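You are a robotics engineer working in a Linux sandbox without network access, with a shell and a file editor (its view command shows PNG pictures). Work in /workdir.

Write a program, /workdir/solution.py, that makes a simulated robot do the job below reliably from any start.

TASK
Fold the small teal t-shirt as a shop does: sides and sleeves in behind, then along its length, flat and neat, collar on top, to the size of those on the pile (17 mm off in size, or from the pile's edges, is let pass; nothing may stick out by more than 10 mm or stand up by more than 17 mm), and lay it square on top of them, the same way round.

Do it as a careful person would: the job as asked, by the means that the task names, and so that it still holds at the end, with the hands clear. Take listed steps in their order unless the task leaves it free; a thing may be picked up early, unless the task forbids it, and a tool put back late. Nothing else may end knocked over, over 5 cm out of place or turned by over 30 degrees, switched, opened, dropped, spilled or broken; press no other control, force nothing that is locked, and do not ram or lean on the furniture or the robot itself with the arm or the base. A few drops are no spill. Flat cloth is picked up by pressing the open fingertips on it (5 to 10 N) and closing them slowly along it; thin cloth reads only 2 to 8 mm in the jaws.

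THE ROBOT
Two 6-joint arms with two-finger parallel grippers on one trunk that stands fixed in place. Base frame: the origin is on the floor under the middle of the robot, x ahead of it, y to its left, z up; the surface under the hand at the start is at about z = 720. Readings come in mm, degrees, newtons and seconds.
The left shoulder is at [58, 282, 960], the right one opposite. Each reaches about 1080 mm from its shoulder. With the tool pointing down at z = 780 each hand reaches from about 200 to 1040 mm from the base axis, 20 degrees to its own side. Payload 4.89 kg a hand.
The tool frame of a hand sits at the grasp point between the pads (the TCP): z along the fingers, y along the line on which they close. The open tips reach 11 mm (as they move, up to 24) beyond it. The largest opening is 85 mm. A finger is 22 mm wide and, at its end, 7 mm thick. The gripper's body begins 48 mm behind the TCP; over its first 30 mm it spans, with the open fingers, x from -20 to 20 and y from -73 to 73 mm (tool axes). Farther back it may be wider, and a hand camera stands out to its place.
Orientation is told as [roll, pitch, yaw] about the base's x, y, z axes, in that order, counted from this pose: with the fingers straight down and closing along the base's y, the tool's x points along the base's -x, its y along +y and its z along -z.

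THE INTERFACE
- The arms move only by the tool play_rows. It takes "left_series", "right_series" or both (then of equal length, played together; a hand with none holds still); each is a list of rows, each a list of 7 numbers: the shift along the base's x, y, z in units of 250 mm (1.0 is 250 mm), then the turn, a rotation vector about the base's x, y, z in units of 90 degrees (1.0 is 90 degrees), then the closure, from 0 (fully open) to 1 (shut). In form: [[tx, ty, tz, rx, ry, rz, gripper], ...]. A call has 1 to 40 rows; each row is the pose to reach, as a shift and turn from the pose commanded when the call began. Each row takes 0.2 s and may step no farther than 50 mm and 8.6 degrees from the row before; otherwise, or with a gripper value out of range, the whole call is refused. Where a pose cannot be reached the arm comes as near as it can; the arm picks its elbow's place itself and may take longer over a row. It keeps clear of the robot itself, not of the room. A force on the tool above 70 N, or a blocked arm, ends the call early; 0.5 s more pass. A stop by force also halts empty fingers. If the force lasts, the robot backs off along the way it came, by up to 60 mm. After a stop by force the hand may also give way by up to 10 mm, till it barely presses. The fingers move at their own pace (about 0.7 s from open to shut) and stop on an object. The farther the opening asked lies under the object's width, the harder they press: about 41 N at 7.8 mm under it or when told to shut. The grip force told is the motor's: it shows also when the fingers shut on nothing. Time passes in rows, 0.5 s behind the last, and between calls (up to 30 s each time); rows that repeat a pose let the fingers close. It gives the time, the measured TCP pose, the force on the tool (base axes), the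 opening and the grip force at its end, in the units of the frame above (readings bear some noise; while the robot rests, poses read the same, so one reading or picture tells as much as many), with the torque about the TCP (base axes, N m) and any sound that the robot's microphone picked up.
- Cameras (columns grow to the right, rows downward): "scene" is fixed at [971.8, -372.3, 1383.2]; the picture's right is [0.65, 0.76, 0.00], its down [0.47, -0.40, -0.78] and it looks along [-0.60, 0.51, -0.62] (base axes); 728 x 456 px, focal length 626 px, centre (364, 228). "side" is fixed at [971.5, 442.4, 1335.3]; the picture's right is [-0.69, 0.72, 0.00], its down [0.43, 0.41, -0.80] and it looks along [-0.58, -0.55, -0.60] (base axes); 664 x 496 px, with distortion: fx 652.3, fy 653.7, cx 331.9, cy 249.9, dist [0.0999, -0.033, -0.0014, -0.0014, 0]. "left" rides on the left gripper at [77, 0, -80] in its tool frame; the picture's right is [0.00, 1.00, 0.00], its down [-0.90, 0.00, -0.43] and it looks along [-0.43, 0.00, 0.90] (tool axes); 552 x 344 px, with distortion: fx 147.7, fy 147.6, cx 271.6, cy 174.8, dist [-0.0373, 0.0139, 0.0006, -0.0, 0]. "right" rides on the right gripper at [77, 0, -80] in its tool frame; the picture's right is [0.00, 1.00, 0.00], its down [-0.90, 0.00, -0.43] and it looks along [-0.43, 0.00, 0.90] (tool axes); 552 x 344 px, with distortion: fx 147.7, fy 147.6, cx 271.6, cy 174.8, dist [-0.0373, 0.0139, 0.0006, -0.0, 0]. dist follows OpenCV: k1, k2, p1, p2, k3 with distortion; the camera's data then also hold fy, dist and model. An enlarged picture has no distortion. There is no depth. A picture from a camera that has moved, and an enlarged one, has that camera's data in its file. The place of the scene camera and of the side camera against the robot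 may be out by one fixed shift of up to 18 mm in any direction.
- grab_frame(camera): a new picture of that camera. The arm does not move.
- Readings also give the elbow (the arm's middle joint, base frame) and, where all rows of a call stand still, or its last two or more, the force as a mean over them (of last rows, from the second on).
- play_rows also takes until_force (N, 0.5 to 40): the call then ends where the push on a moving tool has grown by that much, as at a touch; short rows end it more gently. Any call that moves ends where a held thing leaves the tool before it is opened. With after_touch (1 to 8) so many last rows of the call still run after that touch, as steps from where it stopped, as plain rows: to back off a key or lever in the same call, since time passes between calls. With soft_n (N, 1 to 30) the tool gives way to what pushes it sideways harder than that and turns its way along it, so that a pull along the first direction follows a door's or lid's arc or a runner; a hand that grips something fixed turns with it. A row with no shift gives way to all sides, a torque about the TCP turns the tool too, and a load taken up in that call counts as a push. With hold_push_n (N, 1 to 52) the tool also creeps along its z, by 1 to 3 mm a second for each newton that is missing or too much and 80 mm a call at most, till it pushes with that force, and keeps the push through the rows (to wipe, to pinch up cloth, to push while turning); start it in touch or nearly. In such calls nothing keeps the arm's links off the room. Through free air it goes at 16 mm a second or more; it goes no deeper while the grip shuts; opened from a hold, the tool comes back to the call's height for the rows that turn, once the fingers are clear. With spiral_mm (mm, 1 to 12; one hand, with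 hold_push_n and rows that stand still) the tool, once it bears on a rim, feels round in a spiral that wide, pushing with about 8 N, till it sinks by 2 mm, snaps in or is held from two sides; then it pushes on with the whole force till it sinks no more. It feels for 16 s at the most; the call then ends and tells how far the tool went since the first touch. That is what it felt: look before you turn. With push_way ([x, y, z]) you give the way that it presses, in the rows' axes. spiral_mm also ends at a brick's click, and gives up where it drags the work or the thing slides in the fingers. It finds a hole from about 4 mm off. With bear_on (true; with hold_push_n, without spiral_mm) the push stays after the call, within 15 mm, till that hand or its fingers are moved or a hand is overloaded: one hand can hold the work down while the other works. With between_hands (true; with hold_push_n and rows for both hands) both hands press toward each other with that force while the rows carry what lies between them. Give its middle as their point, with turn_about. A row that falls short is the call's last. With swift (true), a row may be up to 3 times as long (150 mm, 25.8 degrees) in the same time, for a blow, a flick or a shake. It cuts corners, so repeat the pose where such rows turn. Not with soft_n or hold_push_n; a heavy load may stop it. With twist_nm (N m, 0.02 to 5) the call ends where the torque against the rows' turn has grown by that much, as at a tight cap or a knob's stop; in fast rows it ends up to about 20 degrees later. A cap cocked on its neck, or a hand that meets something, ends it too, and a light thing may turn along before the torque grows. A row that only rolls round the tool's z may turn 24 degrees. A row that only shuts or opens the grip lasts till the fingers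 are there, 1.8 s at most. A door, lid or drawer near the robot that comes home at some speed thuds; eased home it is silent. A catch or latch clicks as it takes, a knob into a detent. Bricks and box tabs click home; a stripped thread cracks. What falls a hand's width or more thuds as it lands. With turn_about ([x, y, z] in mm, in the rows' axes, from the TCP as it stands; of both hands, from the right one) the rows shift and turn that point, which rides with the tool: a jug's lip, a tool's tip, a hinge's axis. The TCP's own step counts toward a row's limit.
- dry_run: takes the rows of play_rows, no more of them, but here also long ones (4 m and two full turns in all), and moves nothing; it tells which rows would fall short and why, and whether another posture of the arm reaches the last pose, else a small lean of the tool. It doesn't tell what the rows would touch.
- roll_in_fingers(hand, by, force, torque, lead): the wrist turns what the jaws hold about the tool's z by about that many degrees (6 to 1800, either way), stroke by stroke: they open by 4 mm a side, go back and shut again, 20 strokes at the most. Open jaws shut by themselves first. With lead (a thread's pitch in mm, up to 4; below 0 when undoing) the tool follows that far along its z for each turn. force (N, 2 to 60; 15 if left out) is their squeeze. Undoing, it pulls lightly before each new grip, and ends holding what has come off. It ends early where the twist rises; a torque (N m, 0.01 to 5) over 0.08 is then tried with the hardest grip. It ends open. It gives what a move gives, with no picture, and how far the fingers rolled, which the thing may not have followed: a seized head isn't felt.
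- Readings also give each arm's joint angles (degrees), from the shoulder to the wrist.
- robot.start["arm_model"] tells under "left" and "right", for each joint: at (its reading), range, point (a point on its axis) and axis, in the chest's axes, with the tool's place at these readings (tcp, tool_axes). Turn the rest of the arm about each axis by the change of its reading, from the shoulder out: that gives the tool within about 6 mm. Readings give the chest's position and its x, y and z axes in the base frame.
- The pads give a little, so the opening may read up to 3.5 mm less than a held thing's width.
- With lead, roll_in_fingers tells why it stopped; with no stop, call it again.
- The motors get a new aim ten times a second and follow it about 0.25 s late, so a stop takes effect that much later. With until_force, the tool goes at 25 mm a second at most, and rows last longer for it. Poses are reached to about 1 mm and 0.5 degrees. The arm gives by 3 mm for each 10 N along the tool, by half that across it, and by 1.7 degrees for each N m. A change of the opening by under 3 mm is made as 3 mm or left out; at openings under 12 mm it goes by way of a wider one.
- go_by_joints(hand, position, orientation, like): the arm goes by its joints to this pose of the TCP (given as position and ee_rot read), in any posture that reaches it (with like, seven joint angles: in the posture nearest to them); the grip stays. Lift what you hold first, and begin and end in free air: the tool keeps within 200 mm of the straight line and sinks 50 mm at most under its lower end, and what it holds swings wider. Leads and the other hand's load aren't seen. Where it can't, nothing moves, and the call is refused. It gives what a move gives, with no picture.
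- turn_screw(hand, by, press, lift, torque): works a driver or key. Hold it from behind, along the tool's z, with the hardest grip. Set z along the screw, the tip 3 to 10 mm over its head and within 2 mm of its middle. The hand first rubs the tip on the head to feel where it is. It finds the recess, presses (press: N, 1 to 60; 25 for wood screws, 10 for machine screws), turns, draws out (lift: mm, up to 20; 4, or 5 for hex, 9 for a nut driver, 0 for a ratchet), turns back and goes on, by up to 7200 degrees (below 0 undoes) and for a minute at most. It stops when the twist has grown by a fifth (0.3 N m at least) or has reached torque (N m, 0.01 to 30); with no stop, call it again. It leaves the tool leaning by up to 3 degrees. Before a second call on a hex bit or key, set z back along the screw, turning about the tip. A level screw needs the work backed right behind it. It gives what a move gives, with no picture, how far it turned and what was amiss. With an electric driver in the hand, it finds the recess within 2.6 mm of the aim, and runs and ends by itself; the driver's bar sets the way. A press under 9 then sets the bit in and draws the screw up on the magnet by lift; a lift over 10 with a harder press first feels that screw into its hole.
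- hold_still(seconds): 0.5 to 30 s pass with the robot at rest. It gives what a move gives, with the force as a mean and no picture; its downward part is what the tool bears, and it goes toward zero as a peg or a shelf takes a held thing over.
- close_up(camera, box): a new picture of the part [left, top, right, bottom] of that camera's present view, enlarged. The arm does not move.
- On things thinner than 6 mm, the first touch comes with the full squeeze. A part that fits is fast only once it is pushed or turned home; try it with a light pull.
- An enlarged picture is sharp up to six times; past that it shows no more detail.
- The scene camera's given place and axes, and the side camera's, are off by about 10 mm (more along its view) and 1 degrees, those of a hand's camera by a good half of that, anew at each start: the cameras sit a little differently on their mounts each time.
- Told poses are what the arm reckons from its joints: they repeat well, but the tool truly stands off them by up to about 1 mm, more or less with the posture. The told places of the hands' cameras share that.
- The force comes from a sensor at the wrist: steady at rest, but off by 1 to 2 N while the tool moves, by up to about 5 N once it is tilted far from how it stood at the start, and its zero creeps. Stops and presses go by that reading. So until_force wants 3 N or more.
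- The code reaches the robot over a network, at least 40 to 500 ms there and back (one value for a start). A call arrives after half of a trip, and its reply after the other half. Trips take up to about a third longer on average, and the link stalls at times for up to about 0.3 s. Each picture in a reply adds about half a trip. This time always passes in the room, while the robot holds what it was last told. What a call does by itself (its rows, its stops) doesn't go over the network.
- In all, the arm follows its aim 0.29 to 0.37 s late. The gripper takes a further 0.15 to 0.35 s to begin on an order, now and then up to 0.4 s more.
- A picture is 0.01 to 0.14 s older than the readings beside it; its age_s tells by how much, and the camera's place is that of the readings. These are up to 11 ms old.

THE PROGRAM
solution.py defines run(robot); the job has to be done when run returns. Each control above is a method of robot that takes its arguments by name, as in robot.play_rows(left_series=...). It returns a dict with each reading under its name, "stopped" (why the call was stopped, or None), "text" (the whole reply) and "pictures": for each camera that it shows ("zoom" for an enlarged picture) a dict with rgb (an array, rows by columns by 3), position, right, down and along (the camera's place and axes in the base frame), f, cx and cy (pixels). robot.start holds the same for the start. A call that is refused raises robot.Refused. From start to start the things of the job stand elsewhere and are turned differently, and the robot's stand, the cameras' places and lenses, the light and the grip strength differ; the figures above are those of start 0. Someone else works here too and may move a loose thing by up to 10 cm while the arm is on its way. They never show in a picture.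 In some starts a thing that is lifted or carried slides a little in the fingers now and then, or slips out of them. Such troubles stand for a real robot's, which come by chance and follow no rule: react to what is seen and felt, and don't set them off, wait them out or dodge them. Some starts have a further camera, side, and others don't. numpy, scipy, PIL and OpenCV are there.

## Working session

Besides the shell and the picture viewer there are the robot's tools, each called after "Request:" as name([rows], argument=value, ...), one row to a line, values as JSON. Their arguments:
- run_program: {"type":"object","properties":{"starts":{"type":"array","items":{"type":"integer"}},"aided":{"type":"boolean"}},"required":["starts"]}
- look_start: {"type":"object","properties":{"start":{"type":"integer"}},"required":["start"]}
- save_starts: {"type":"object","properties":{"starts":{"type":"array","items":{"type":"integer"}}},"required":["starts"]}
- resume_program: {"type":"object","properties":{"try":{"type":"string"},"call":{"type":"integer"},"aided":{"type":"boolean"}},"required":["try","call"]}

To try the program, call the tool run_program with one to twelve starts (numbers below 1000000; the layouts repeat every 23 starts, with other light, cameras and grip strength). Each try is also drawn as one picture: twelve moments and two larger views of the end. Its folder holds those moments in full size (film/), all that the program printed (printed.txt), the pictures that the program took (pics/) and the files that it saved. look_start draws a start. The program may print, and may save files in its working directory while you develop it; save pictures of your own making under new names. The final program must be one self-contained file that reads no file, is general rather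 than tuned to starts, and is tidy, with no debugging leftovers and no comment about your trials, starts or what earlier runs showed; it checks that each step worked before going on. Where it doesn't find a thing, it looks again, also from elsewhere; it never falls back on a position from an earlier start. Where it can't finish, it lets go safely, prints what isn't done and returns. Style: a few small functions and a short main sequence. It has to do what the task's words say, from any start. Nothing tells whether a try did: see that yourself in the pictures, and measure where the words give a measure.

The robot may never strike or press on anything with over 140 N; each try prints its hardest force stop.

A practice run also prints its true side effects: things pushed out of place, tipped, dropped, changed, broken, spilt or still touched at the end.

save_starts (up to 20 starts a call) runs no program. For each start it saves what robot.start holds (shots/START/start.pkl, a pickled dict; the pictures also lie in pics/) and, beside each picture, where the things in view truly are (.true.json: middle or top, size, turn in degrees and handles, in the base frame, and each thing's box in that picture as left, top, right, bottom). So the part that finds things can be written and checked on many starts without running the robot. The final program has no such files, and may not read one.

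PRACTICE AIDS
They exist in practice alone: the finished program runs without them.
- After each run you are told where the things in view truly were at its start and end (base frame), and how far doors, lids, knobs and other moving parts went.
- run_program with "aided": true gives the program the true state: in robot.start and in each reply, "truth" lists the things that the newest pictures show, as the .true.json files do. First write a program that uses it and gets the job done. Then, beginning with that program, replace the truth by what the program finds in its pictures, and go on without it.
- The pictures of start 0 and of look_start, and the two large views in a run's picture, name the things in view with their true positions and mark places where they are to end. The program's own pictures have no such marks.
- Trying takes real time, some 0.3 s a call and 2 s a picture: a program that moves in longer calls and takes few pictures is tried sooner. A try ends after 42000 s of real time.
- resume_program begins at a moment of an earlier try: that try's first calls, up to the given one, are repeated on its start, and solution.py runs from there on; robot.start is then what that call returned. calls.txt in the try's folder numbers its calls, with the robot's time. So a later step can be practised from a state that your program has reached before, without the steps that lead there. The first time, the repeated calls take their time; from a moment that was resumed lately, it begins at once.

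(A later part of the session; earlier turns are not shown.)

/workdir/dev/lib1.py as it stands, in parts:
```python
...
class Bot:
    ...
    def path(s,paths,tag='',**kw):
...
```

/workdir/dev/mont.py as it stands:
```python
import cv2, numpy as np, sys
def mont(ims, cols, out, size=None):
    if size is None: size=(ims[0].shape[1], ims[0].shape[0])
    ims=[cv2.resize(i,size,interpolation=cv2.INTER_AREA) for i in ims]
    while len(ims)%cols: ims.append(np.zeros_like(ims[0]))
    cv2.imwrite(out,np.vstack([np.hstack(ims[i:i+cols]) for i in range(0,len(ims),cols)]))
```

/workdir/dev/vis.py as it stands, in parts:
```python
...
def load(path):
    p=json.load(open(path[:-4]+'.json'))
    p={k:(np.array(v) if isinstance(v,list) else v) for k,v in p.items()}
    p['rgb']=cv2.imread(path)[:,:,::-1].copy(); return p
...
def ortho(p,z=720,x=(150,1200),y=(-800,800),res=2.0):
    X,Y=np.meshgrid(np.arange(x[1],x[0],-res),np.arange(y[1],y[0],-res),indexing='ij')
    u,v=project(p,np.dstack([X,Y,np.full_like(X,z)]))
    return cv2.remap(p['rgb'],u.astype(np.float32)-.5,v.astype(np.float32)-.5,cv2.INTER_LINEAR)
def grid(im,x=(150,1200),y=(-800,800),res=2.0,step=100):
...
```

Request:
run_program(starts=[0,23,46,69,92,115,138,161,184,207,230,253], aided=true)

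```text
start 0: the program ran to its end; ended at 44 s after 13 calls; force stops 0; side effects: none; picture: runs/008_start0/film.png
truly, at the start (base frame, mm): small teal t-shirt middle [700.0, 25.0, 746.0], its own corners (two of the hem, then the upper outer ends) [[716.0, 13.0, 721.0], [699.0, 78.0, 721.0], [688.0, 119.0, 725.0], [743.0, -65.0, 721.0]], the middle of its top edge [732.0, 135.0, 721.0], 24% lying open; folded t-shirt middle [754.0, -290.0, 772.0], turned -97.0 degrees; folded t-shirt middle [752.0, -295.0, 751.0], turned -96.0 degrees; folded t-shirt middle [757.0, -303.0, 730.0], turned -99.0 degrees; walnut peg middle [700.0, 424.0, 737.0], turned -90.0 degrees; raised panel middle [505.0, 475.0, 729.0], turned -90.0 degrees; raised panel middle [597.0, 475.0, 729.0], turned -90.0 degrees; walnut peg middle [700.0, 470.0, 737.0], turned -90.0 degrees; walnut peg middle [750.0, 424.0, 737.0], turned -90.0 degrees; peg holder middle [725.0, 470.0, 729.0], turned -90.0 degrees; walnut peg middle [750.0, 470.0, 737.0], turned -90.0 degrees; walnut peg middle [700.0, 516.0, 737.0], turned -90.0 degrees
truly, at the end (base frame, mm): small teal t-shirt middle [643.0, 126.0, 724.0], its own corners (two of the hem, then the upper outer ends) [[425.0, -37.0, 723.0], [413.0, 266.0, 726.0], [756.0, 363.0, 727.0], [750.0, -84.0, 721.0]], the middle of its top edge [835.0, 135.0, 722.0], 95% lying open; folded t-shirt middle [754.0, -290.0, 772.0], turned -97.0 degrees; folded t-shirt middle [752.0, -295.0, 751.0], turned -96.0 degrees; folded t-shirt middle [757.0, -303.0, 730.0], turned -99.0 degrees

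start 23: the program ran to its end; ended at 42 s after 13 calls; force stops 0; side effects: none; picture: runs/008_start23/film.png
truly, at the start (base frame, mm): small teal t-shirt middle [700.0, 25.0, 746.0], its own corners (two of the hem, then the upper outer ends) [[716.0, 13.0, 721.0], [699.0, 78.0, 721.0], [688.0, 119.0, 725.0], [743.0, -65.0, 721.0]], the middle of its top edge [732.0, 135.0, 721.0], 24% lying open; raised panel middle [505.0, 475.0, 729.0], turned -90.0 degrees; raised panel middle [597.0, 475.0, 729.0], turned -90.0 degrees; walnut peg middle [700.0, 424.0, 737.0], turned -90.0 degrees; folded t-shirt middle [754.0, -290.0, 772.0], turned -97.0 degrees; walnut peg middle [700.0, 470.0, 737.0], turned -90.0 degrees; walnut peg middle [750.0, 424.0, 737.0], turned -90.0 degrees; folded t-shirt middle [752.0, -295.0, 751.0], turned -96.0 degrees; peg holder middle [725.0, 470.0, 729.0], turned -90.0 degrees; walnut peg middle [700.0, 516.0, 737.0], turned -90.0 degrees; walnut peg middle [750.0, 470.0, 737.0], turned -90.0 degrees; folded t-shirt middle [757.0, -303.0, 730.0], turned -99.0 degrees; walnut peg middle [750.0, 516.0, 737.0], turned -90.0 degrees
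truly, at the end (base frame, mm): small teal t-shirt middle [634.0, 102.0, 730.0], its own corners (two of the hem, then the upper outer ends) [[426.0, -42.0, 741.0], [420.0, 230.0, 720.0], [717.0, 241.0, 721.0], [772.0, 9.0, 751.0]], the middle of its top edge [813.0, 126.0, 729.0], 72% lying open; folded t-shirt middle [754.0, -290.0, 772.0], turned -97.0 degrees; folded t-shirt middle [752.0, -295.0, 751.0], turned -96.0 degrees; folded t-shirt middle [757.0, -303.0, 730.0], turned -99.0 degrees

start 46: the program ran to its end; ended at 43 s after 13 calls; force stops 0; side effects: none; picture: runs/008_start46/film.png
truly, at the start (base frame, mm): small teal t-shirt middle [700.0, 25.0, 746.0], its own corners (two of the hem, then the upper outer ends) [[716.0, 13.0, 721.0], [699.0, 78.0, 721.0], [688.0, 119.0, 725.0], [743.0, -65.0, 721.0]], the middle of its top edge [732.0, 135.0, 721.0], 24% lying open; folded t-shirt middle [754.0, -290.0, 772.0], turned -97.0 degrees; folded t-shirt middle [752.0, -295.0, 751.0], turned -96.0 degrees; walnut peg middle [700.0, 424.0, 737.0], turned -90.0 degrees; walnut peg middle [750.0, 424.0, 737.0], turned -90.0 degrees; folded t-shirt middle [757.0, -303.0, 730.0], turned -99.0 degrees; walnut peg middle [700.0, 470.0, 737.0], turned -90.0 degrees; walnut peg middle [750.0, 470.0, 737.0], turned -90.0 degrees; peg holder middle [725.0, 470.0, 729.0], turned -90.0 degrees; raised panel middle [597.0, 475.0, 729.0], turned -90.0 degrees; walnut peg middle [700.0, 516.0, 737.0], turned -90.0 degrees; walnut peg middle [750.0, 516.0, 737.0], turned -90.0 degrees; raised panel middle [505.0, 475.0, 729.0], turned -90.0 degrees
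truly, at the end (base frame, mm): small teal t-shirt middle [648.0, 113.0, 724.0], its own corners (two of the hem, then the upper outer ends) [[424.0, -49.0, 718.0], [436.0, 266.0, 725.0], [756.0, 346.0, 727.0], [744.0, -47.0, 746.0]], the middle of its top edge [842.0, 119.0, 722.0], 93% lying open; folded t-shirt middle [754.0, -290.0, 772.0], turned -97.0 degrees; folded t-shirt middle [752.0, -295.0, 751.0], turned -96.0 degrees; folded t-shirt middle [757.0, -303.0, 730.0], turned -99.0 degrees

start 69: the program ran to its end; ended at 40 s after 13 calls; force stops 0; side effects: none; picture: runs/008_start69/film.png
truly, at the start (base frame, mm): small teal t-shirt middle [700.0, 25.0, 746.0], its own corners (two of the hem, then the upper outer ends) [[716.0, 13.0, 721.0], [699.0, 78.0, 721.0], [688.0, 119.0, 725.0], [743.0, -65.0, 721.0]], the middle of its top edge [732.0, 135.0, 721.0], 24% lying open; walnut peg middle [700.0, 424.0, 737.0], turned -90.0 degrees; raised panel middle [597.0, 475.0, 729.0], turned -90.0 degrees; walnut peg middle [750.0, 424.0, 737.0], turned -90.0 degrees; walnut peg middle [700.0, 470.0, 737.0], turned -90.0 degrees; raised panel middle [505.0, 475.0, 729.0], turned -90.0 degrees; walnut peg middle [750.0, 470.0, 737.0], turned -90.0 degrees; peg holder middle [725.0, 470.0, 729.0], turned -90.0 degrees; walnut peg middle [700.0, 516.0, 737.0], turned -90.0 degrees; folded t-shirt middle [754.0, -290.0, 772.0], turned -97.0 degrees; walnut peg middle [750.0, 516.0, 737.0], turned -90.0 degrees; folded t-shirt middle [752.0, -295.0, 751.0], turned -96.0 degrees; folded t-shirt middle [757.0, -303.0, 730.0], turned -99.0 degrees
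truly, at the end (base frame, mm): small teal t-shirt middle [613.0, 160.0, 728.0], its own corners (two of the hem, then the upper outer ends) [[431.0, -28.0, 727.0], [508.0, 270.0, 722.0], [692.0, 278.0, 721.0], [766.0, -12.0, 731.0]], the middle of its top edge [785.0, 242.0, 722.0], 64% lying open; folded t-shirt middle [754.0, -290.0, 772.0], turned -97.0 degrees; folded t-shirt middle [752.0, -295.0, 751.0], turned -96.0 degrees; folded t-shirt middle [757.0, -303.0, 730.0], turned -99.0 degrees

start 92: the program ran to its end; ended at 42 s after 13 calls; force stops 0; side effects: none; picture: runs/008_start92/film.png
truly, at the start (base frame, mm): small teal t-shirt middle [700.0, 25.0, 746.0], its own corners (two of the hem, then the upper outer ends) [[716.0, 13.0, 721.0], [699.0, 78.0, 721.0], [688.0, 119.0, 725.0], [743.0, -65.0, 721.0]], the middle of its top edge [732.0, 135.0, 721.0], 24% lying open; walnut peg middle [700.0, 424.0, 737.0], turned -90.0 degrees; raised panel middle [597.0, 475.0, 729.0], turned -90.0 degrees; raised panel middle [505.0, 475.0, 729.0], turned -90.0 degrees; walnut peg middle [700.0, 470.0, 737.0], turned -90.0 degrees; walnut peg middle [750.0, 424.0, 737.0], turned -90.0 degrees; folded t-shirt middle [754.0, -290.0, 772.0], turned -97.0 degrees; peg holder middle [725.0, 470.0, 729.0], turned -90.0 degrees; walnut peg middle [750.0, 470.0, 737.0], turned -90.0 degrees; walnut peg middle [700.0, 516.0, 737.0], turned -90.0 degrees; folded t-shirt middle [752.0, -295.0, 751.0], turned -96.0 degrees; walnut peg middle [750.0, 516.0, 737.0], turned -90.0 degrees; folded t-shirt middle [757.0, -303.0, 730.0], turned -99.0 degrees
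truly, at the end (base frame, mm): small teal t-shirt middle [633.0, 107.0, 727.0], its own corners (two of the hem, then the upper outer ends) [[432.0, 4.0, 722.0], [438.0, 203.0, 724.0], [758.0, 304.0, 724.0], [740.0, -85.0, 725.0]], the middle of its top edge [832.0, 121.0, 723.0], 74% lying open; folded t-shirt middle [754.0, -290.0, 772.0], turned -97.0 degrees; folded t-shirt middle [752.0, -295.0, 751.0], turned -96.0 degrees; folded t-shirt middle [757.0, -303.0, 730.0], turned -99.0 degrees

start 115: the program ran to its end; ended at 45 s after 13 calls; force stops 0; side effects: none; picture: runs/008_start115/film.png
truly, at the start (base frame, mm): small teal t-shirt middle [700.0, 25.0, 746.0], its own corners (two of the hem, then the upper outer ends) [[716.0, 13.0, 721.0], [699.0, 78.0, 721.0], [688.0, 119.0, 725.0], [743.0, -65.0, 721.0]], the middle of its top edge [732.0, 135.0, 721.0], 24% lying open; raised panel middle [505.0, 475.0, 729.0], turned -90.0 degrees; raised panel middle [597.0, 475.0, 729.0], turned -90.0 degrees; walnut peg middle [700.0, 424.0, 737.0], turned -90.0 degrees; walnut peg middle [700.0, 470.0, 737.0], turned -90.0 degrees; walnut peg middle [750.0, 424.0, 737.0], turned -90.0 degrees; folded t-shirt middle [754.0, -290.0, 772.0], turned -97.0 degrees; peg holder middle [725.0, 470.0, 729.0], turned -90.0 degrees; walnut peg middle [700.0, 516.0, 737.0], turned -90.0 degrees; walnut peg middle [750.0, 470.0, 737.0], turned -90.0 degrees; folded t-shirt middle [752.0, -295.0, 751.0], turned -96.0 degrees; walnut peg middle [750.0, 516.0, 737.0], turned -90.0 degrees; folded t-shirt middle [757.0, -303.0, 730.0], turned -99.0 degrees
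truly, at the end (base frame, mm): small teal t-shirt middle [614.0, 148.0, 727.0], its own corners (two of the hem, then the upper outer ends) [[458.0, -2.0, 727.0], [463.0, 211.0, 724.0], [659.0, 202.0, 721.0], [750.0, -47.0, 731.0]], the middle of its top edge [799.0, 198.0, 722.0], 68% lying open; folded t-shirt middle [754.0, -290.0, 772.0], turned -97.0 degrees; folded t-shirt middle [752.0, -295.0, 751.0], turned -96.0 degrees; folded t-shirt middle [757.0, -303.0, 730.0], turned -99.0 degrees

start 138: the program ran to its end; ended at 41 s after 13 calls; force stops 0; side effects: none; picture: runs/008_start138/film.png
truly, at the start (base frame, mm): small teal t-shirt middle [700.0, 25.0, 746.0], its own corners (two of the hem, then the upper outer ends) [[716.0, 13.0, 721.0], [699.0, 78.0, 721.0], [688.0, 119.0, 725.0], [743.0, -65.0, 721.0]], the middle of its top edge [732.0, 135.0, 721.0], 24% lying open; walnut peg middle [700.0, 424.0, 737.0], turned -90.0 degrees; walnut peg middle [750.0, 424.0, 737.0], turned -90.0 degrees; walnut peg middle [700.0, 470.0, 737.0], turned -90.0 degrees; raised panel middle [597.0, 475.0, 729.0], turned -90.0 degrees; walnut peg middle [750.0, 470.0, 737.0], turned -90.0 degrees; peg holder middle [725.0, 470.0, 729.0], turned -90.0 degrees; raised panel middle [505.0, 475.0, 729.0], turned -90.0 degrees; walnut peg middle [700.0, 516.0, 737.0], turned -90.0 degrees; walnut peg middle [750.0, 516.0, 737.0], turned -90.0 degrees; folded t-shirt middle [754.0, -290.0, 772.0], turned -97.0 degrees; folded t-shirt middle [752.0, -295.0, 751.0], turned -96.0 degrees; folded t-shirt middle [757.0, -303.0, 730.0], turned -99.0 degrees
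truly, at the end (base frame, mm): small teal t-shirt middle [619.0, 123.0, 726.0], its own corners (two of the hem, then the upper outer ends) [[450.0, -56.0, 728.0], [432.0, 210.0, 740.0], [664.0, 334.0, 721.0], [768.0, 31.0, 734.0]], the middle of its top edge [815.0, 147.0, 722.0], 78% lying open; folded t-shirt middle [754.0, -290.0, 772.0], turned -97.0 degrees; folded t-shirt middle [752.0, -295.0, 751.0], turned -96.0 degrees; folded t-shirt middle [757.0, -303.0, 730.0], turned -99.0 degrees

start 161: the program ran to its end; ended at 45 s after 13 calls; force stops 0; side effects: none; picture: runs/008_start161/film.png
truly, at the start (base frame, mm): small teal t-shirt middle [700.0, 25.0, 746.0], its own corners (two of the hem, then the upper outer ends) [[716.0, 13.0, 721.0], [699.0, 78.0, 721.0], [688.0, 119.0, 725.0], [743.0, -65.0, 721.0]], the middle of its top edge [732.0, 135.0, 721.0], 24% lying open; walnut peg middle [700.0, 424.0, 737.0], turned -90.0 degrees; walnut peg middle [750.0, 424.0, 737.0], turned -90.0 degrees; walnut peg middle [700.0, 470.0, 737.0], turned -90.0 degrees; walnut peg middle [750.0, 470.0, 737.0], turned -90.0 degrees; peg holder middle [725.0, 470.0, 729.0], turned -90.0 degrees; walnut peg middle [700.0, 516.0, 737.0], turned -90.0 degrees; raised panel middle [597.0, 475.0, 729.0], turned -90.0 degrees; walnut peg middle [750.0, 516.0, 737.0], turned -90.0 degrees; raised panel middle [505.0, 475.0, 729.0], turned -90.0 degrees; folded t-shirt middle [754.0, -290.0, 772.0], turned -97.0 degrees; folded t-shirt middle [752.0, -295.0, 751.0], turned -96.0 degrees; folded t-shirt middle [757.0, -303.0, 730.0], turned -99.0 degrees
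truly, at the end (base frame, mm): small teal t-shirt middle [634.0, 125.0, 726.0], its own corners (two of the hem, then the upper outer ends) [[460.0, -28.0, 722.0], [427.0, 207.0, 689.0], [688.0, 286.0, 721.0], [740.0, -44.0, 723.0]], the middle of its top edge [828.0, 162.0, 723.0], 81% lying open; folded t-shirt middle [754.0, -290.0, 772.0], turned -97.0 degrees; folded t-shirt middle [752.0, -295.0, 751.0], turned -96.0 degrees; folded t-shirt middle [757.0, -303.0, 730.0], turned -99.0 degrees

start 184: the program ran to its end; ended at 41 s after 13 calls; force stops 0; side effects: none; picture: runs/008_start184/film.png
truly, at the start (base frame, mm): small teal t-shirt middle [700.0, 25.0, 746.0], its own corners (two of the hem, then the upper outer ends) [[716.0, 13.0, 721.0], [699.0, 78.0, 721.0], [688.0, 119.0, 725.0], [743.0, -65.0, 721.0]], the middle of its top edge [732.0, 135.0, 721.0], 24% lying open; folded t-shirt middle [754.0, -290.0, 772.0], turned -97.0 degrees; folded t-shirt middle [752.0, -295.0, 751.0], turned -96.0 degrees; folded t-shirt middle [757.0, -303.0, 730.0], turned -99.0 degrees; walnut peg middle [700.0, 424.0, 737.0], turned -90.0 degrees; walnut peg middle [750.0, 424.0, 737.0], turned -90.0 degrees; walnut peg middle [700.0, 470.0, 737.0], turned -90.0 degrees; walnut peg middle [750.0, 470.0, 737.0], turned -90.0 degrees; peg holder middle [725.0, 470.0, 729.0], turned -90.0 degrees; raised panel middle [597.0, 475.0, 729.0], turned -90.0 degrees; walnut peg middle [700.0, 516.0, 737.0], turned -90.0 degrees; walnut peg middle [750.0, 516.0, 737.0], turned -90.0 degrees; raised panel middle [505.0, 475.0, 729.0], turned -90.0 degrees
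truly, at the end (base frame, mm): small teal t-shirt middle [658.0, 116.0, 726.0], its own corners (two of the hem, then the upper outer ends) [[432.0, -15.0, 735.0], [510.0, 217.0, 721.0], [755.0, 276.0, 721.0], [737.0, -84.0, 721.0]], the middle of its top edge [851.0, 120.0, 722.0], 83% lying open; folded t-shirt middle [754.0, -290.0, 772.0], turned -97.0 degrees; folded t-shirt middle [752.0, -295.0, 751.0], turned -96.0 degrees; folded t-shirt middle [757.0, -303.0, 730.0], turned -99.0 degrees

start 207: the program ran to its end; ended at 40 s after 13 calls; force stops 0; side effects: none; picture: runs/008_start207/film.png
truly, at the start (base frame, mm): small teal t-shirt middle [700.0, 25.0, 746.0], its own corners (two of the hem, then the upper outer ends) [[716.0, 13.0, 721.0], [699.0, 78.0, 721.0], [688.0, 119.0, 725.0], [743.0, -65.0, 721.0]], the middle of its top edge [732.0, 135.0, 721.0], 24% lying open; folded t-shirt middle [754.0, -290.0, 772.0], turned -97.0 degrees; folded t-shirt middle [752.0, -295.0, 751.0], turned -96.0 degrees; folded t-shirt middle [757.0, -303.0, 730.0], turned -99.0 degrees; walnut peg middle [700.0, 424.0, 737.0], turned -90.0 degrees; raised panel middle [597.0, 475.0, 729.0], turned -90.0 degrees; raised panel middle [505.0, 475.0, 729.0], turned -90.0 degrees; walnut peg middle [750.0, 424.0, 737.0], turned -90.0 degrees; walnut peg middle [700.0, 470.0, 737.0], turned -90.0 degrees; peg holder middle [725.0, 470.0, 729.0], turned -90.0 degrees; walnut peg middle [750.0, 470.0, 737.0], turned -90.0 degrees; walnut peg middle [700.0, 516.0, 737.0], turned -90.0 degrees; walnut peg middle [750.0, 516.0, 737.0], turned -90.0 degrees
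truly, at the end (base frame, mm): small teal t-shirt middle [619.0, 142.0, 726.0], its own corners (two of the hem, then the upper outer ends) [[430.0, -13.0, 729.0], [438.0, 201.0, 721.0], [684.0, 166.0, 721.0], [765.0, -38.0, 731.0]], the middle of its top edge [806.0, 213.0, 722.0], 70% lying open; folded t-shirt middle [754.0, -290.0, 772.0], turned -97.0 degrees; folded t-shirt middle [752.0, -295.0, 751.0], turned -96.0 degrees; folded t-shirt middle [757.0, -303.0, 730.0], turned -99.0 degrees

start 230: the program ran to its end; ended at 48 s after 14 calls; force stops 0; side effects: none; picture: runs/008_start230/film.png
truly, at the start (base frame, mm): small teal t-shirt middle [700.0, 25.0, 746.0], its own corners (two of the hem, then the upper outer ends) [[716.0, 13.0, 721.0], [699.0, 78.0, 721.0], [688.0, 119.0, 725.0], [743.0, -65.0, 721.0]], the middle of its top edge [732.0, 135.0, 721.0], 24% lying open; walnut peg middle [700.0, 424.0, 737.0], turned -90.0 degrees; folded t-shirt middle [754.0, -290.0, 772.0], turned -97.0 degrees; walnut peg middle [750.0, 424.0, 737.0], turned -90.0 degrees; folded t-shirt middle [752.0, -295.0, 751.0], turned -96.0 degrees; walnut peg middle [700.0, 470.0, 737.0], turned -90.0 degrees; raised panel middle [597.0, 475.0, 729.0], turned -90.0 degrees; walnut peg middle [750.0, 470.0, 737.0], turned -90.0 degrees; peg holder middle [725.0, 470.0, 729.0], turned -90.0 degrees; folded t-shirt middle [757.0, -303.0, 730.0], turned -99.0 degrees; raised panel middle [505.0, 475.0, 729.0], turned -90.0 degrees; walnut peg middle [700.0, 516.0, 737.0], turned -90.0 degrees; walnut peg middle [750.0, 516.0, 737.0], turned -90.0 degrees
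truly, at the end (base frame, mm): small teal t-shirt middle [627.0, 108.0, 725.0], its own corners (two of the hem, then the upper outer ends) [[427.0, -43.0, 728.0], [430.0, 241.0, 723.0], [678.0, 274.0, 721.0], [762.0, -105.0, 731.0]], the middle of its top edge [829.0, 139.0, 723.0], 85% lying open; folded t-shirt middle [754.0, -290.0, 772.0], turned -97.0 degrees; folded t-shirt middle [752.0, -295.0, 751.0], turned -96.0 degrees; folded t-shirt middle [757.0, -303.0, 730.0], turned -99.0 degrees

start 253: the program ran to its end; ended at 46 s after 14 calls; force stops 0; side effects: none; picture: runs/008_start253/film.png
truly, at the start (base frame, mm): small teal t-shirt middle [700.0, 25.0, 746.0], its own corners (two of the hem, then the upper outer ends) [[716.0, 13.0, 721.0], [699.0, 78.0, 721.0], [688.0, 119.0, 725.0], [743.0, -65.0, 721.0]], the middle of its top edge [732.0, 135.0, 721.0], 24% lying open; folded t-shirt middle [754.0, -290.0, 772.0], turned -97.0 degrees; folded t-shirt middle [752.0, -295.0, 751.0], turned -96.0 degrees; walnut peg middle [700.0, 424.0, 737.0], turned -90.0 degrees; folded t-shirt middle [757.0, -303.0, 730.0], turned -99.0 degrees; walnut peg middle [750.0, 424.0, 737.0], turned -90.0 degrees; walnut peg middle [700.0, 470.0, 737.0], turned -90.0 degrees; walnut peg middle [750.0, 470.0, 737.0], turned -90.0 degrees; peg holder middle [725.0, 470.0, 729.0], turned -90.0 degrees; raised panel middle [597.0, 475.0, 729.0], turned -90.0 degrees; walnut peg middle [700.0, 516.0, 737.0], turned -90.0 degrees; walnut peg middle [750.0, 516.0, 737.0], turned -90.0 degrees; raised panel middle [505.0, 475.0, 729.0], turned -90.0 degrees
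truly, at the end (base frame, mm): small teal t-shirt middle [625.0, 128.0, 725.0], its own corners (two of the hem, then the upper outer ends) [[427.0, -48.0, 724.0], [427.0, 225.0, 717.0], [709.0, 258.0, 721.0], [753.0, -84.0, 736.0]], the middle of its top edge [814.0, 158.0, 722.0], 86% lying open; folded t-shirt middle [754.0, -290.0, 772.0], turned -97.0 degrees; folded t-shirt middle [752.0, -295.0, 751.0], turned -96.0 degrees; folded t-shirt middle [757.0, -303.0, 730.0], turned -99.0 degrees
```

```bash
cd /workdir; grep -v '  T' runs/008_start0/log.txt | cut -c1-170; python3 - <<'E'
import sys,glob; sys.path.insert(0,'dev')
from mont import *; from vis import *
ims=[]
for s in range(0,254,23):
    d=f'runs/008_start{s}/'
    h=open(d+'log.txt').read().split('\n'); hd=[l for l in h if 'edge' in l or 'table' in l][0]
    for f in sorted(glob.glob(d+'pics/*zoom.png')):
        im=ortho(load(f),722,x=(380,1000),y=(-220,420),res=1.5)[:,:,::-1].copy()
        cv2.putText(im,f'{s} '+hd[:2]+hd[-8:],(5,15),0,.5,(0,255,255)); ims.append(im)
    print(s,[l[:7] for l in h if l.startswith('d ')],[l[:18]+str([x for x in l.split() if x[0]=='w']) for l in h if 'lift' in l],[l[:18] for l in h if 'look' in l][-1])
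mont(ims,6,'dev/v.png',(320,310))
E
```

```text
[    0s t=0.0] start  l:[ 547  277 1068] [0 0 0] F[0.0, 0.0, 0.0] w85.2 r:[ 621 -259 1020] [0 0 0] F[0.0, 0.0, 0.0] w85.2
0 {'left': ((700, 140), -90), 'right': ((775, -60), 90)} edge a
[   69s t=4.0] p1 down  l:[700 140 745] [  0   0 -90] F[0.2, 0.0, 0.6] w44.9 r:[775 -60 746] [ 0  0 90] F[0.3, 0.0, 3.9] w45.1
[  364s t=8.3] lift  l:[ 430  207 1189] [  0   0 -90] F[0.2, -0.4, -0.2] w4.0 r:[ 430   -7 1190] [ 0  0 90] F[0.6, 0.4, -0.2] w1.9
[  511s t=10.8] stretch stopped in row 8 (right hand): the force on the tool changed by as muc l:[ 430  234 1190] [  0   0 -90] F[0.1, -2.3, -0.1] w4.0 r:[ 430  -34 1190]
d 260.3
[  840s t=16.8] lay  l:[900 231 765] [  0   0 -90] F[0.1, -1.2, -0.3] w4.0 r:[899 -31 765] [-8 -3 90] F[0.3, 1.4, 0.0] w1.9
[  935s t=22.1] look  l:[ 680  100 1130] [0 0 0] F[0.3, 0.0, -0.4] w85.2 r:[ 560 -260 1000] [0 0 0] F[0.0, 0.2, -0.4] w85.2
[  987s t=27.0] p2 down  l:[575 154 745] [  0   0 -76] F[0.4, 0.5, 0.3] w44.9 r:[624 -44 745] [  0   0 104] F[0.2, 0.6, 0.7] w45.1
[ 1219s t=32.1] lift  l:[ 880  201 1200] [ 20  -5 -91] F[0.5, 1.2, -0.8] w3.1 r:[ 880   -2 1200] [-33 -15  95] F[1.5, 0.4, -1.3] w3.6
[ 1297s t=34.1] stretch stopped in row 6 (left hand): the force on the tool changed by as much l:[ 880  221 1200] [ 20  -5 -91] F[0.3, -1.3, 0.0] w3.1 r:[ 880  -22 1200] 
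d 234.89999999999998
[ 1482s t=38.9] lay  l:[449 218 756] [  0   0 -90] F[0.4, -2.5, 0.1] w3.1 r:[449 -18 756] [ 0  0 90] F[0.9, 2.0, 0.2] w3.6
[ 1543s t=43.4] look  l:[ 680  101 1130] [0 0 0] F[0.5, -0.4, -0.6] w85.2 r:[ 560 -261 1001] [0 0 0] F[0.1, 0.0, -0.1] w85.2
0 ['d 260.3', 'd 234.8'] ["[  364s t=8.3] lif['w4.0', 'w1.9']", "[ 1219s t=32.1] li['w3.1', 'w3.6']"] [ 1543s t=43.4] lo
23 ['d 263.0', 'd 248.3'] ["[  668s t=11.7] li['w2.9', 'w2.9']", "[ 1242s t=31.5] li['w3.1', 'w3.1']"] [ 1518s t=41.8] lo
46 ['d 260.1', 'd 303.5'] ["[  427s t=9.2] lif['w3.6', 'w2.1']", "[ 1203s t=31.1] li['w2.5', 'w3.2']"] [ 1526s t=42.6] lo
69 ['d 261.1', 'd 226.7'] ["[  414s t=8.9] lif['w4.1', 'w2.4']", "[ 1146s t=28.9] li['w3.2', 'w3.2']"] [ 1443s t=40.1] lo
92 ['d 258.4', 'd 177.7'] ["[  371s t=7.9] lif['w2.4', 'w3.1']", "[ 1306s t=32.0] li['w4.3', 'w3.6']"] [ 1586s t=42.3] lo
115 ['d 260.7', 'd 178.7'] ["[  650s t=11.7] li['w4.0', 'w2.1']", "[ 1482s t=34.5] li['w6.3', 'w4.0']"] [ 1669s t=44.8] lo
138 ['d 262.5', 'd 279.4'] ["[  353s t=8.3] lif['w4.0', 'w2.2']", "[ 1126s t=30.3] li['w2.9', 'w2.9']"] [ 1430s t=40.4] lo
161 ['d 260.7', 'd 228.6'] ["[  403s t=8.5] lif['w2.4', 'w2.8']", "[ 1301s t=33.6] li['w4.0', 'w2.8']"] [ 1598s t=44.6] lo
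184 ['d 259.4', 'd 204.4'] ["[  344s t=7.5] lif['w3.6', 'w2.0']", "[ 1292s t=30.4] li['w3.6', 'w3.6']"] [ 1575s t=40.5] lo
207 ['d 262.0', 'd 210.6'] ["[  390s t=8.7] lif['w4.0', 'w2.5']", "[ 1156s t=28.4] li['w3.5', 'w3.2']"] [ 1539s t=39.2] lo
230 ['d 258.1', 'd 256.2'] ["[  365s t=7.9] lif['w3.1', 'w2.7']", "[ 1322s t=33.8] li['w3.9', 'w3.9']"] [ 1680s t=47.7] lo
253 ['d 262.7', 'd 254.1'] ["[  370s t=7.9] lif['w3.4', 'w1.5']", "[ 1331s t=31.1] li['w4.6', 'w4.6']"] [ 1704s t=45.7] lo
```

View /workdir/dev/v.png

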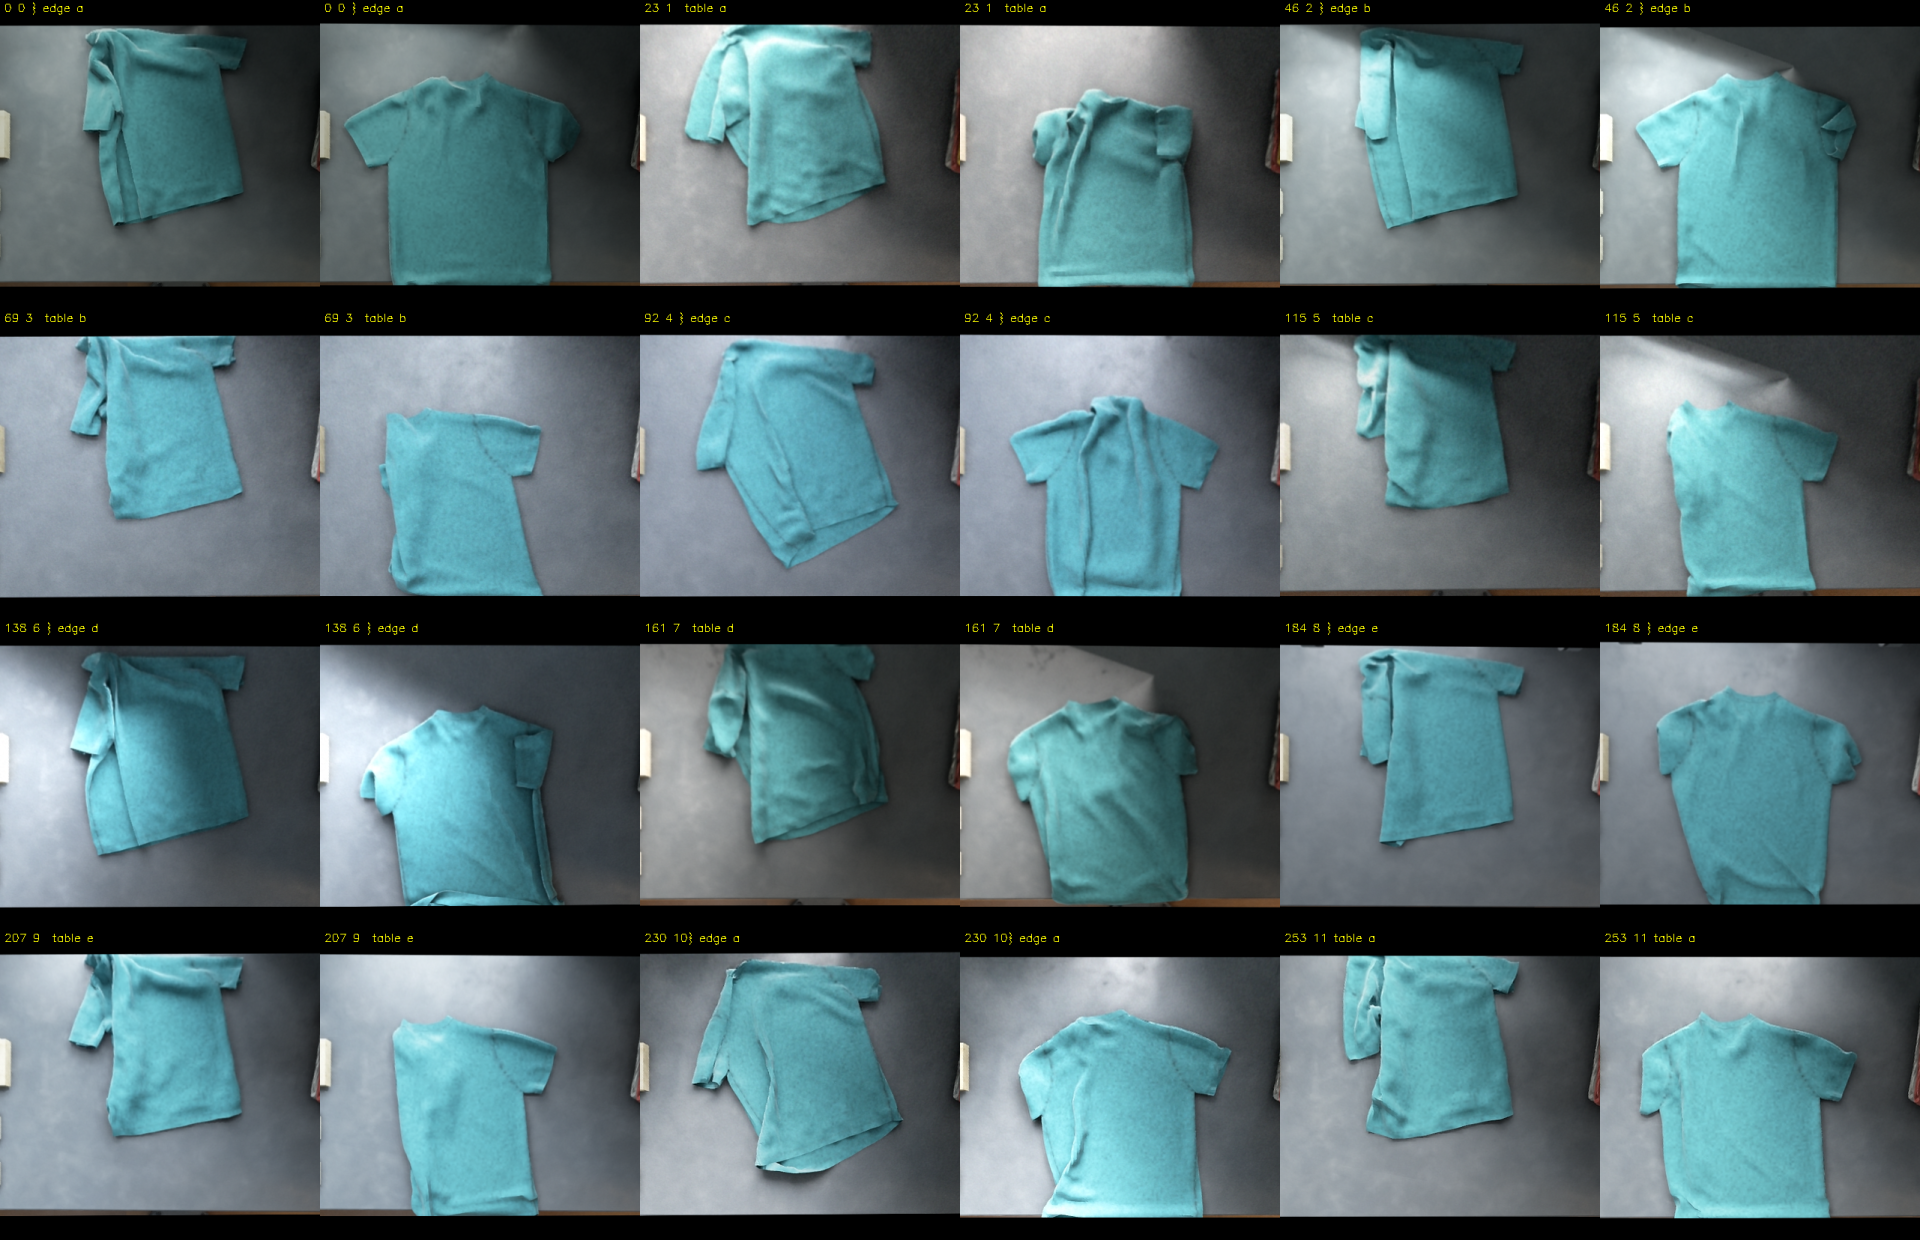

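```bash
cd /workdir; python3 - <<'E'
import sys,glob; sys.path.insert(0,'dev')
from mont import *; from vis import *
ims=[]
for s,i in ((0,1),(46,1),(0,0),(46,0)):
    f=sorted(glob.glob(f'runs/008_start{s}/pics/*zoom.png'))[i]
    x=(400,950);y=(-150,400)
    ims.append(grid(ortho(load(f),723,x=x,y=y,res=.8),x,y,.8,50))
mont(ims,2,'dev/v.png')
E
grep '  T' runs/008_start0/log.txt | sed -n '6,8p;$p'; grep '  T' runs/008_start46/log.txt | sed -n '7p;$p'; grep -v '  T' runs/008_start46/log.txt | sed -n '8,9p' | cut -c1-170
```

```text
      T [[614, -66, 724], [555, 170, 738], [742, 216, 729], [879, -46, 721]] neck [934.0, 201.0, 721.0] open 0.67 top 772.0
      T [[614, -66, 724], [555, 170, 738], [742, 216, 729], [879, -46, 721]] neck [934.0, 201.0, 721.0] open 0.67 top 772.0
      T [[614, -66, 725], [555, 170, 738], [742, 216, 729], [879, -46, 721]] neck [934.0, 201.0, 721.0] open 0.67 top 772.0
      T [[425, -37, 723], [413, 266, 726], [756, 363, 727], [750, -84, 721]] neck [835.0, 135.0, 722.0] open 0.95 top 744.0
      T [[611, -51, 724], [549, 199, 727], [729, 248, 736], [872, -42, 721]] neck [921.0, 206.0, 722.0] open 0.71 top 748.0
      T [[424, -49, 718], [436, 266, 725], [756, 346, 727], [744, -47, 746]] neck [842.0, 119.0, 722.0] open 0.93 top 747.0
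[  960s t=21.9] look  l:[ 679  102 1130] [0 0 0] F[0.2, -0.3, -0.3] w85.1 r:[ 560 -260 1000] [0 0 0] F[0.1, 0.0, 0.1] w84.7
[ 1007s t=26.6] p2 down  l:[562 185 747] [  0   0 -76] F[0.0, -0.1, -0.1] w30.0 r:[616 -31 747] [  0   0 104] F[0.1, 0.1, 0.3] w30.4
```

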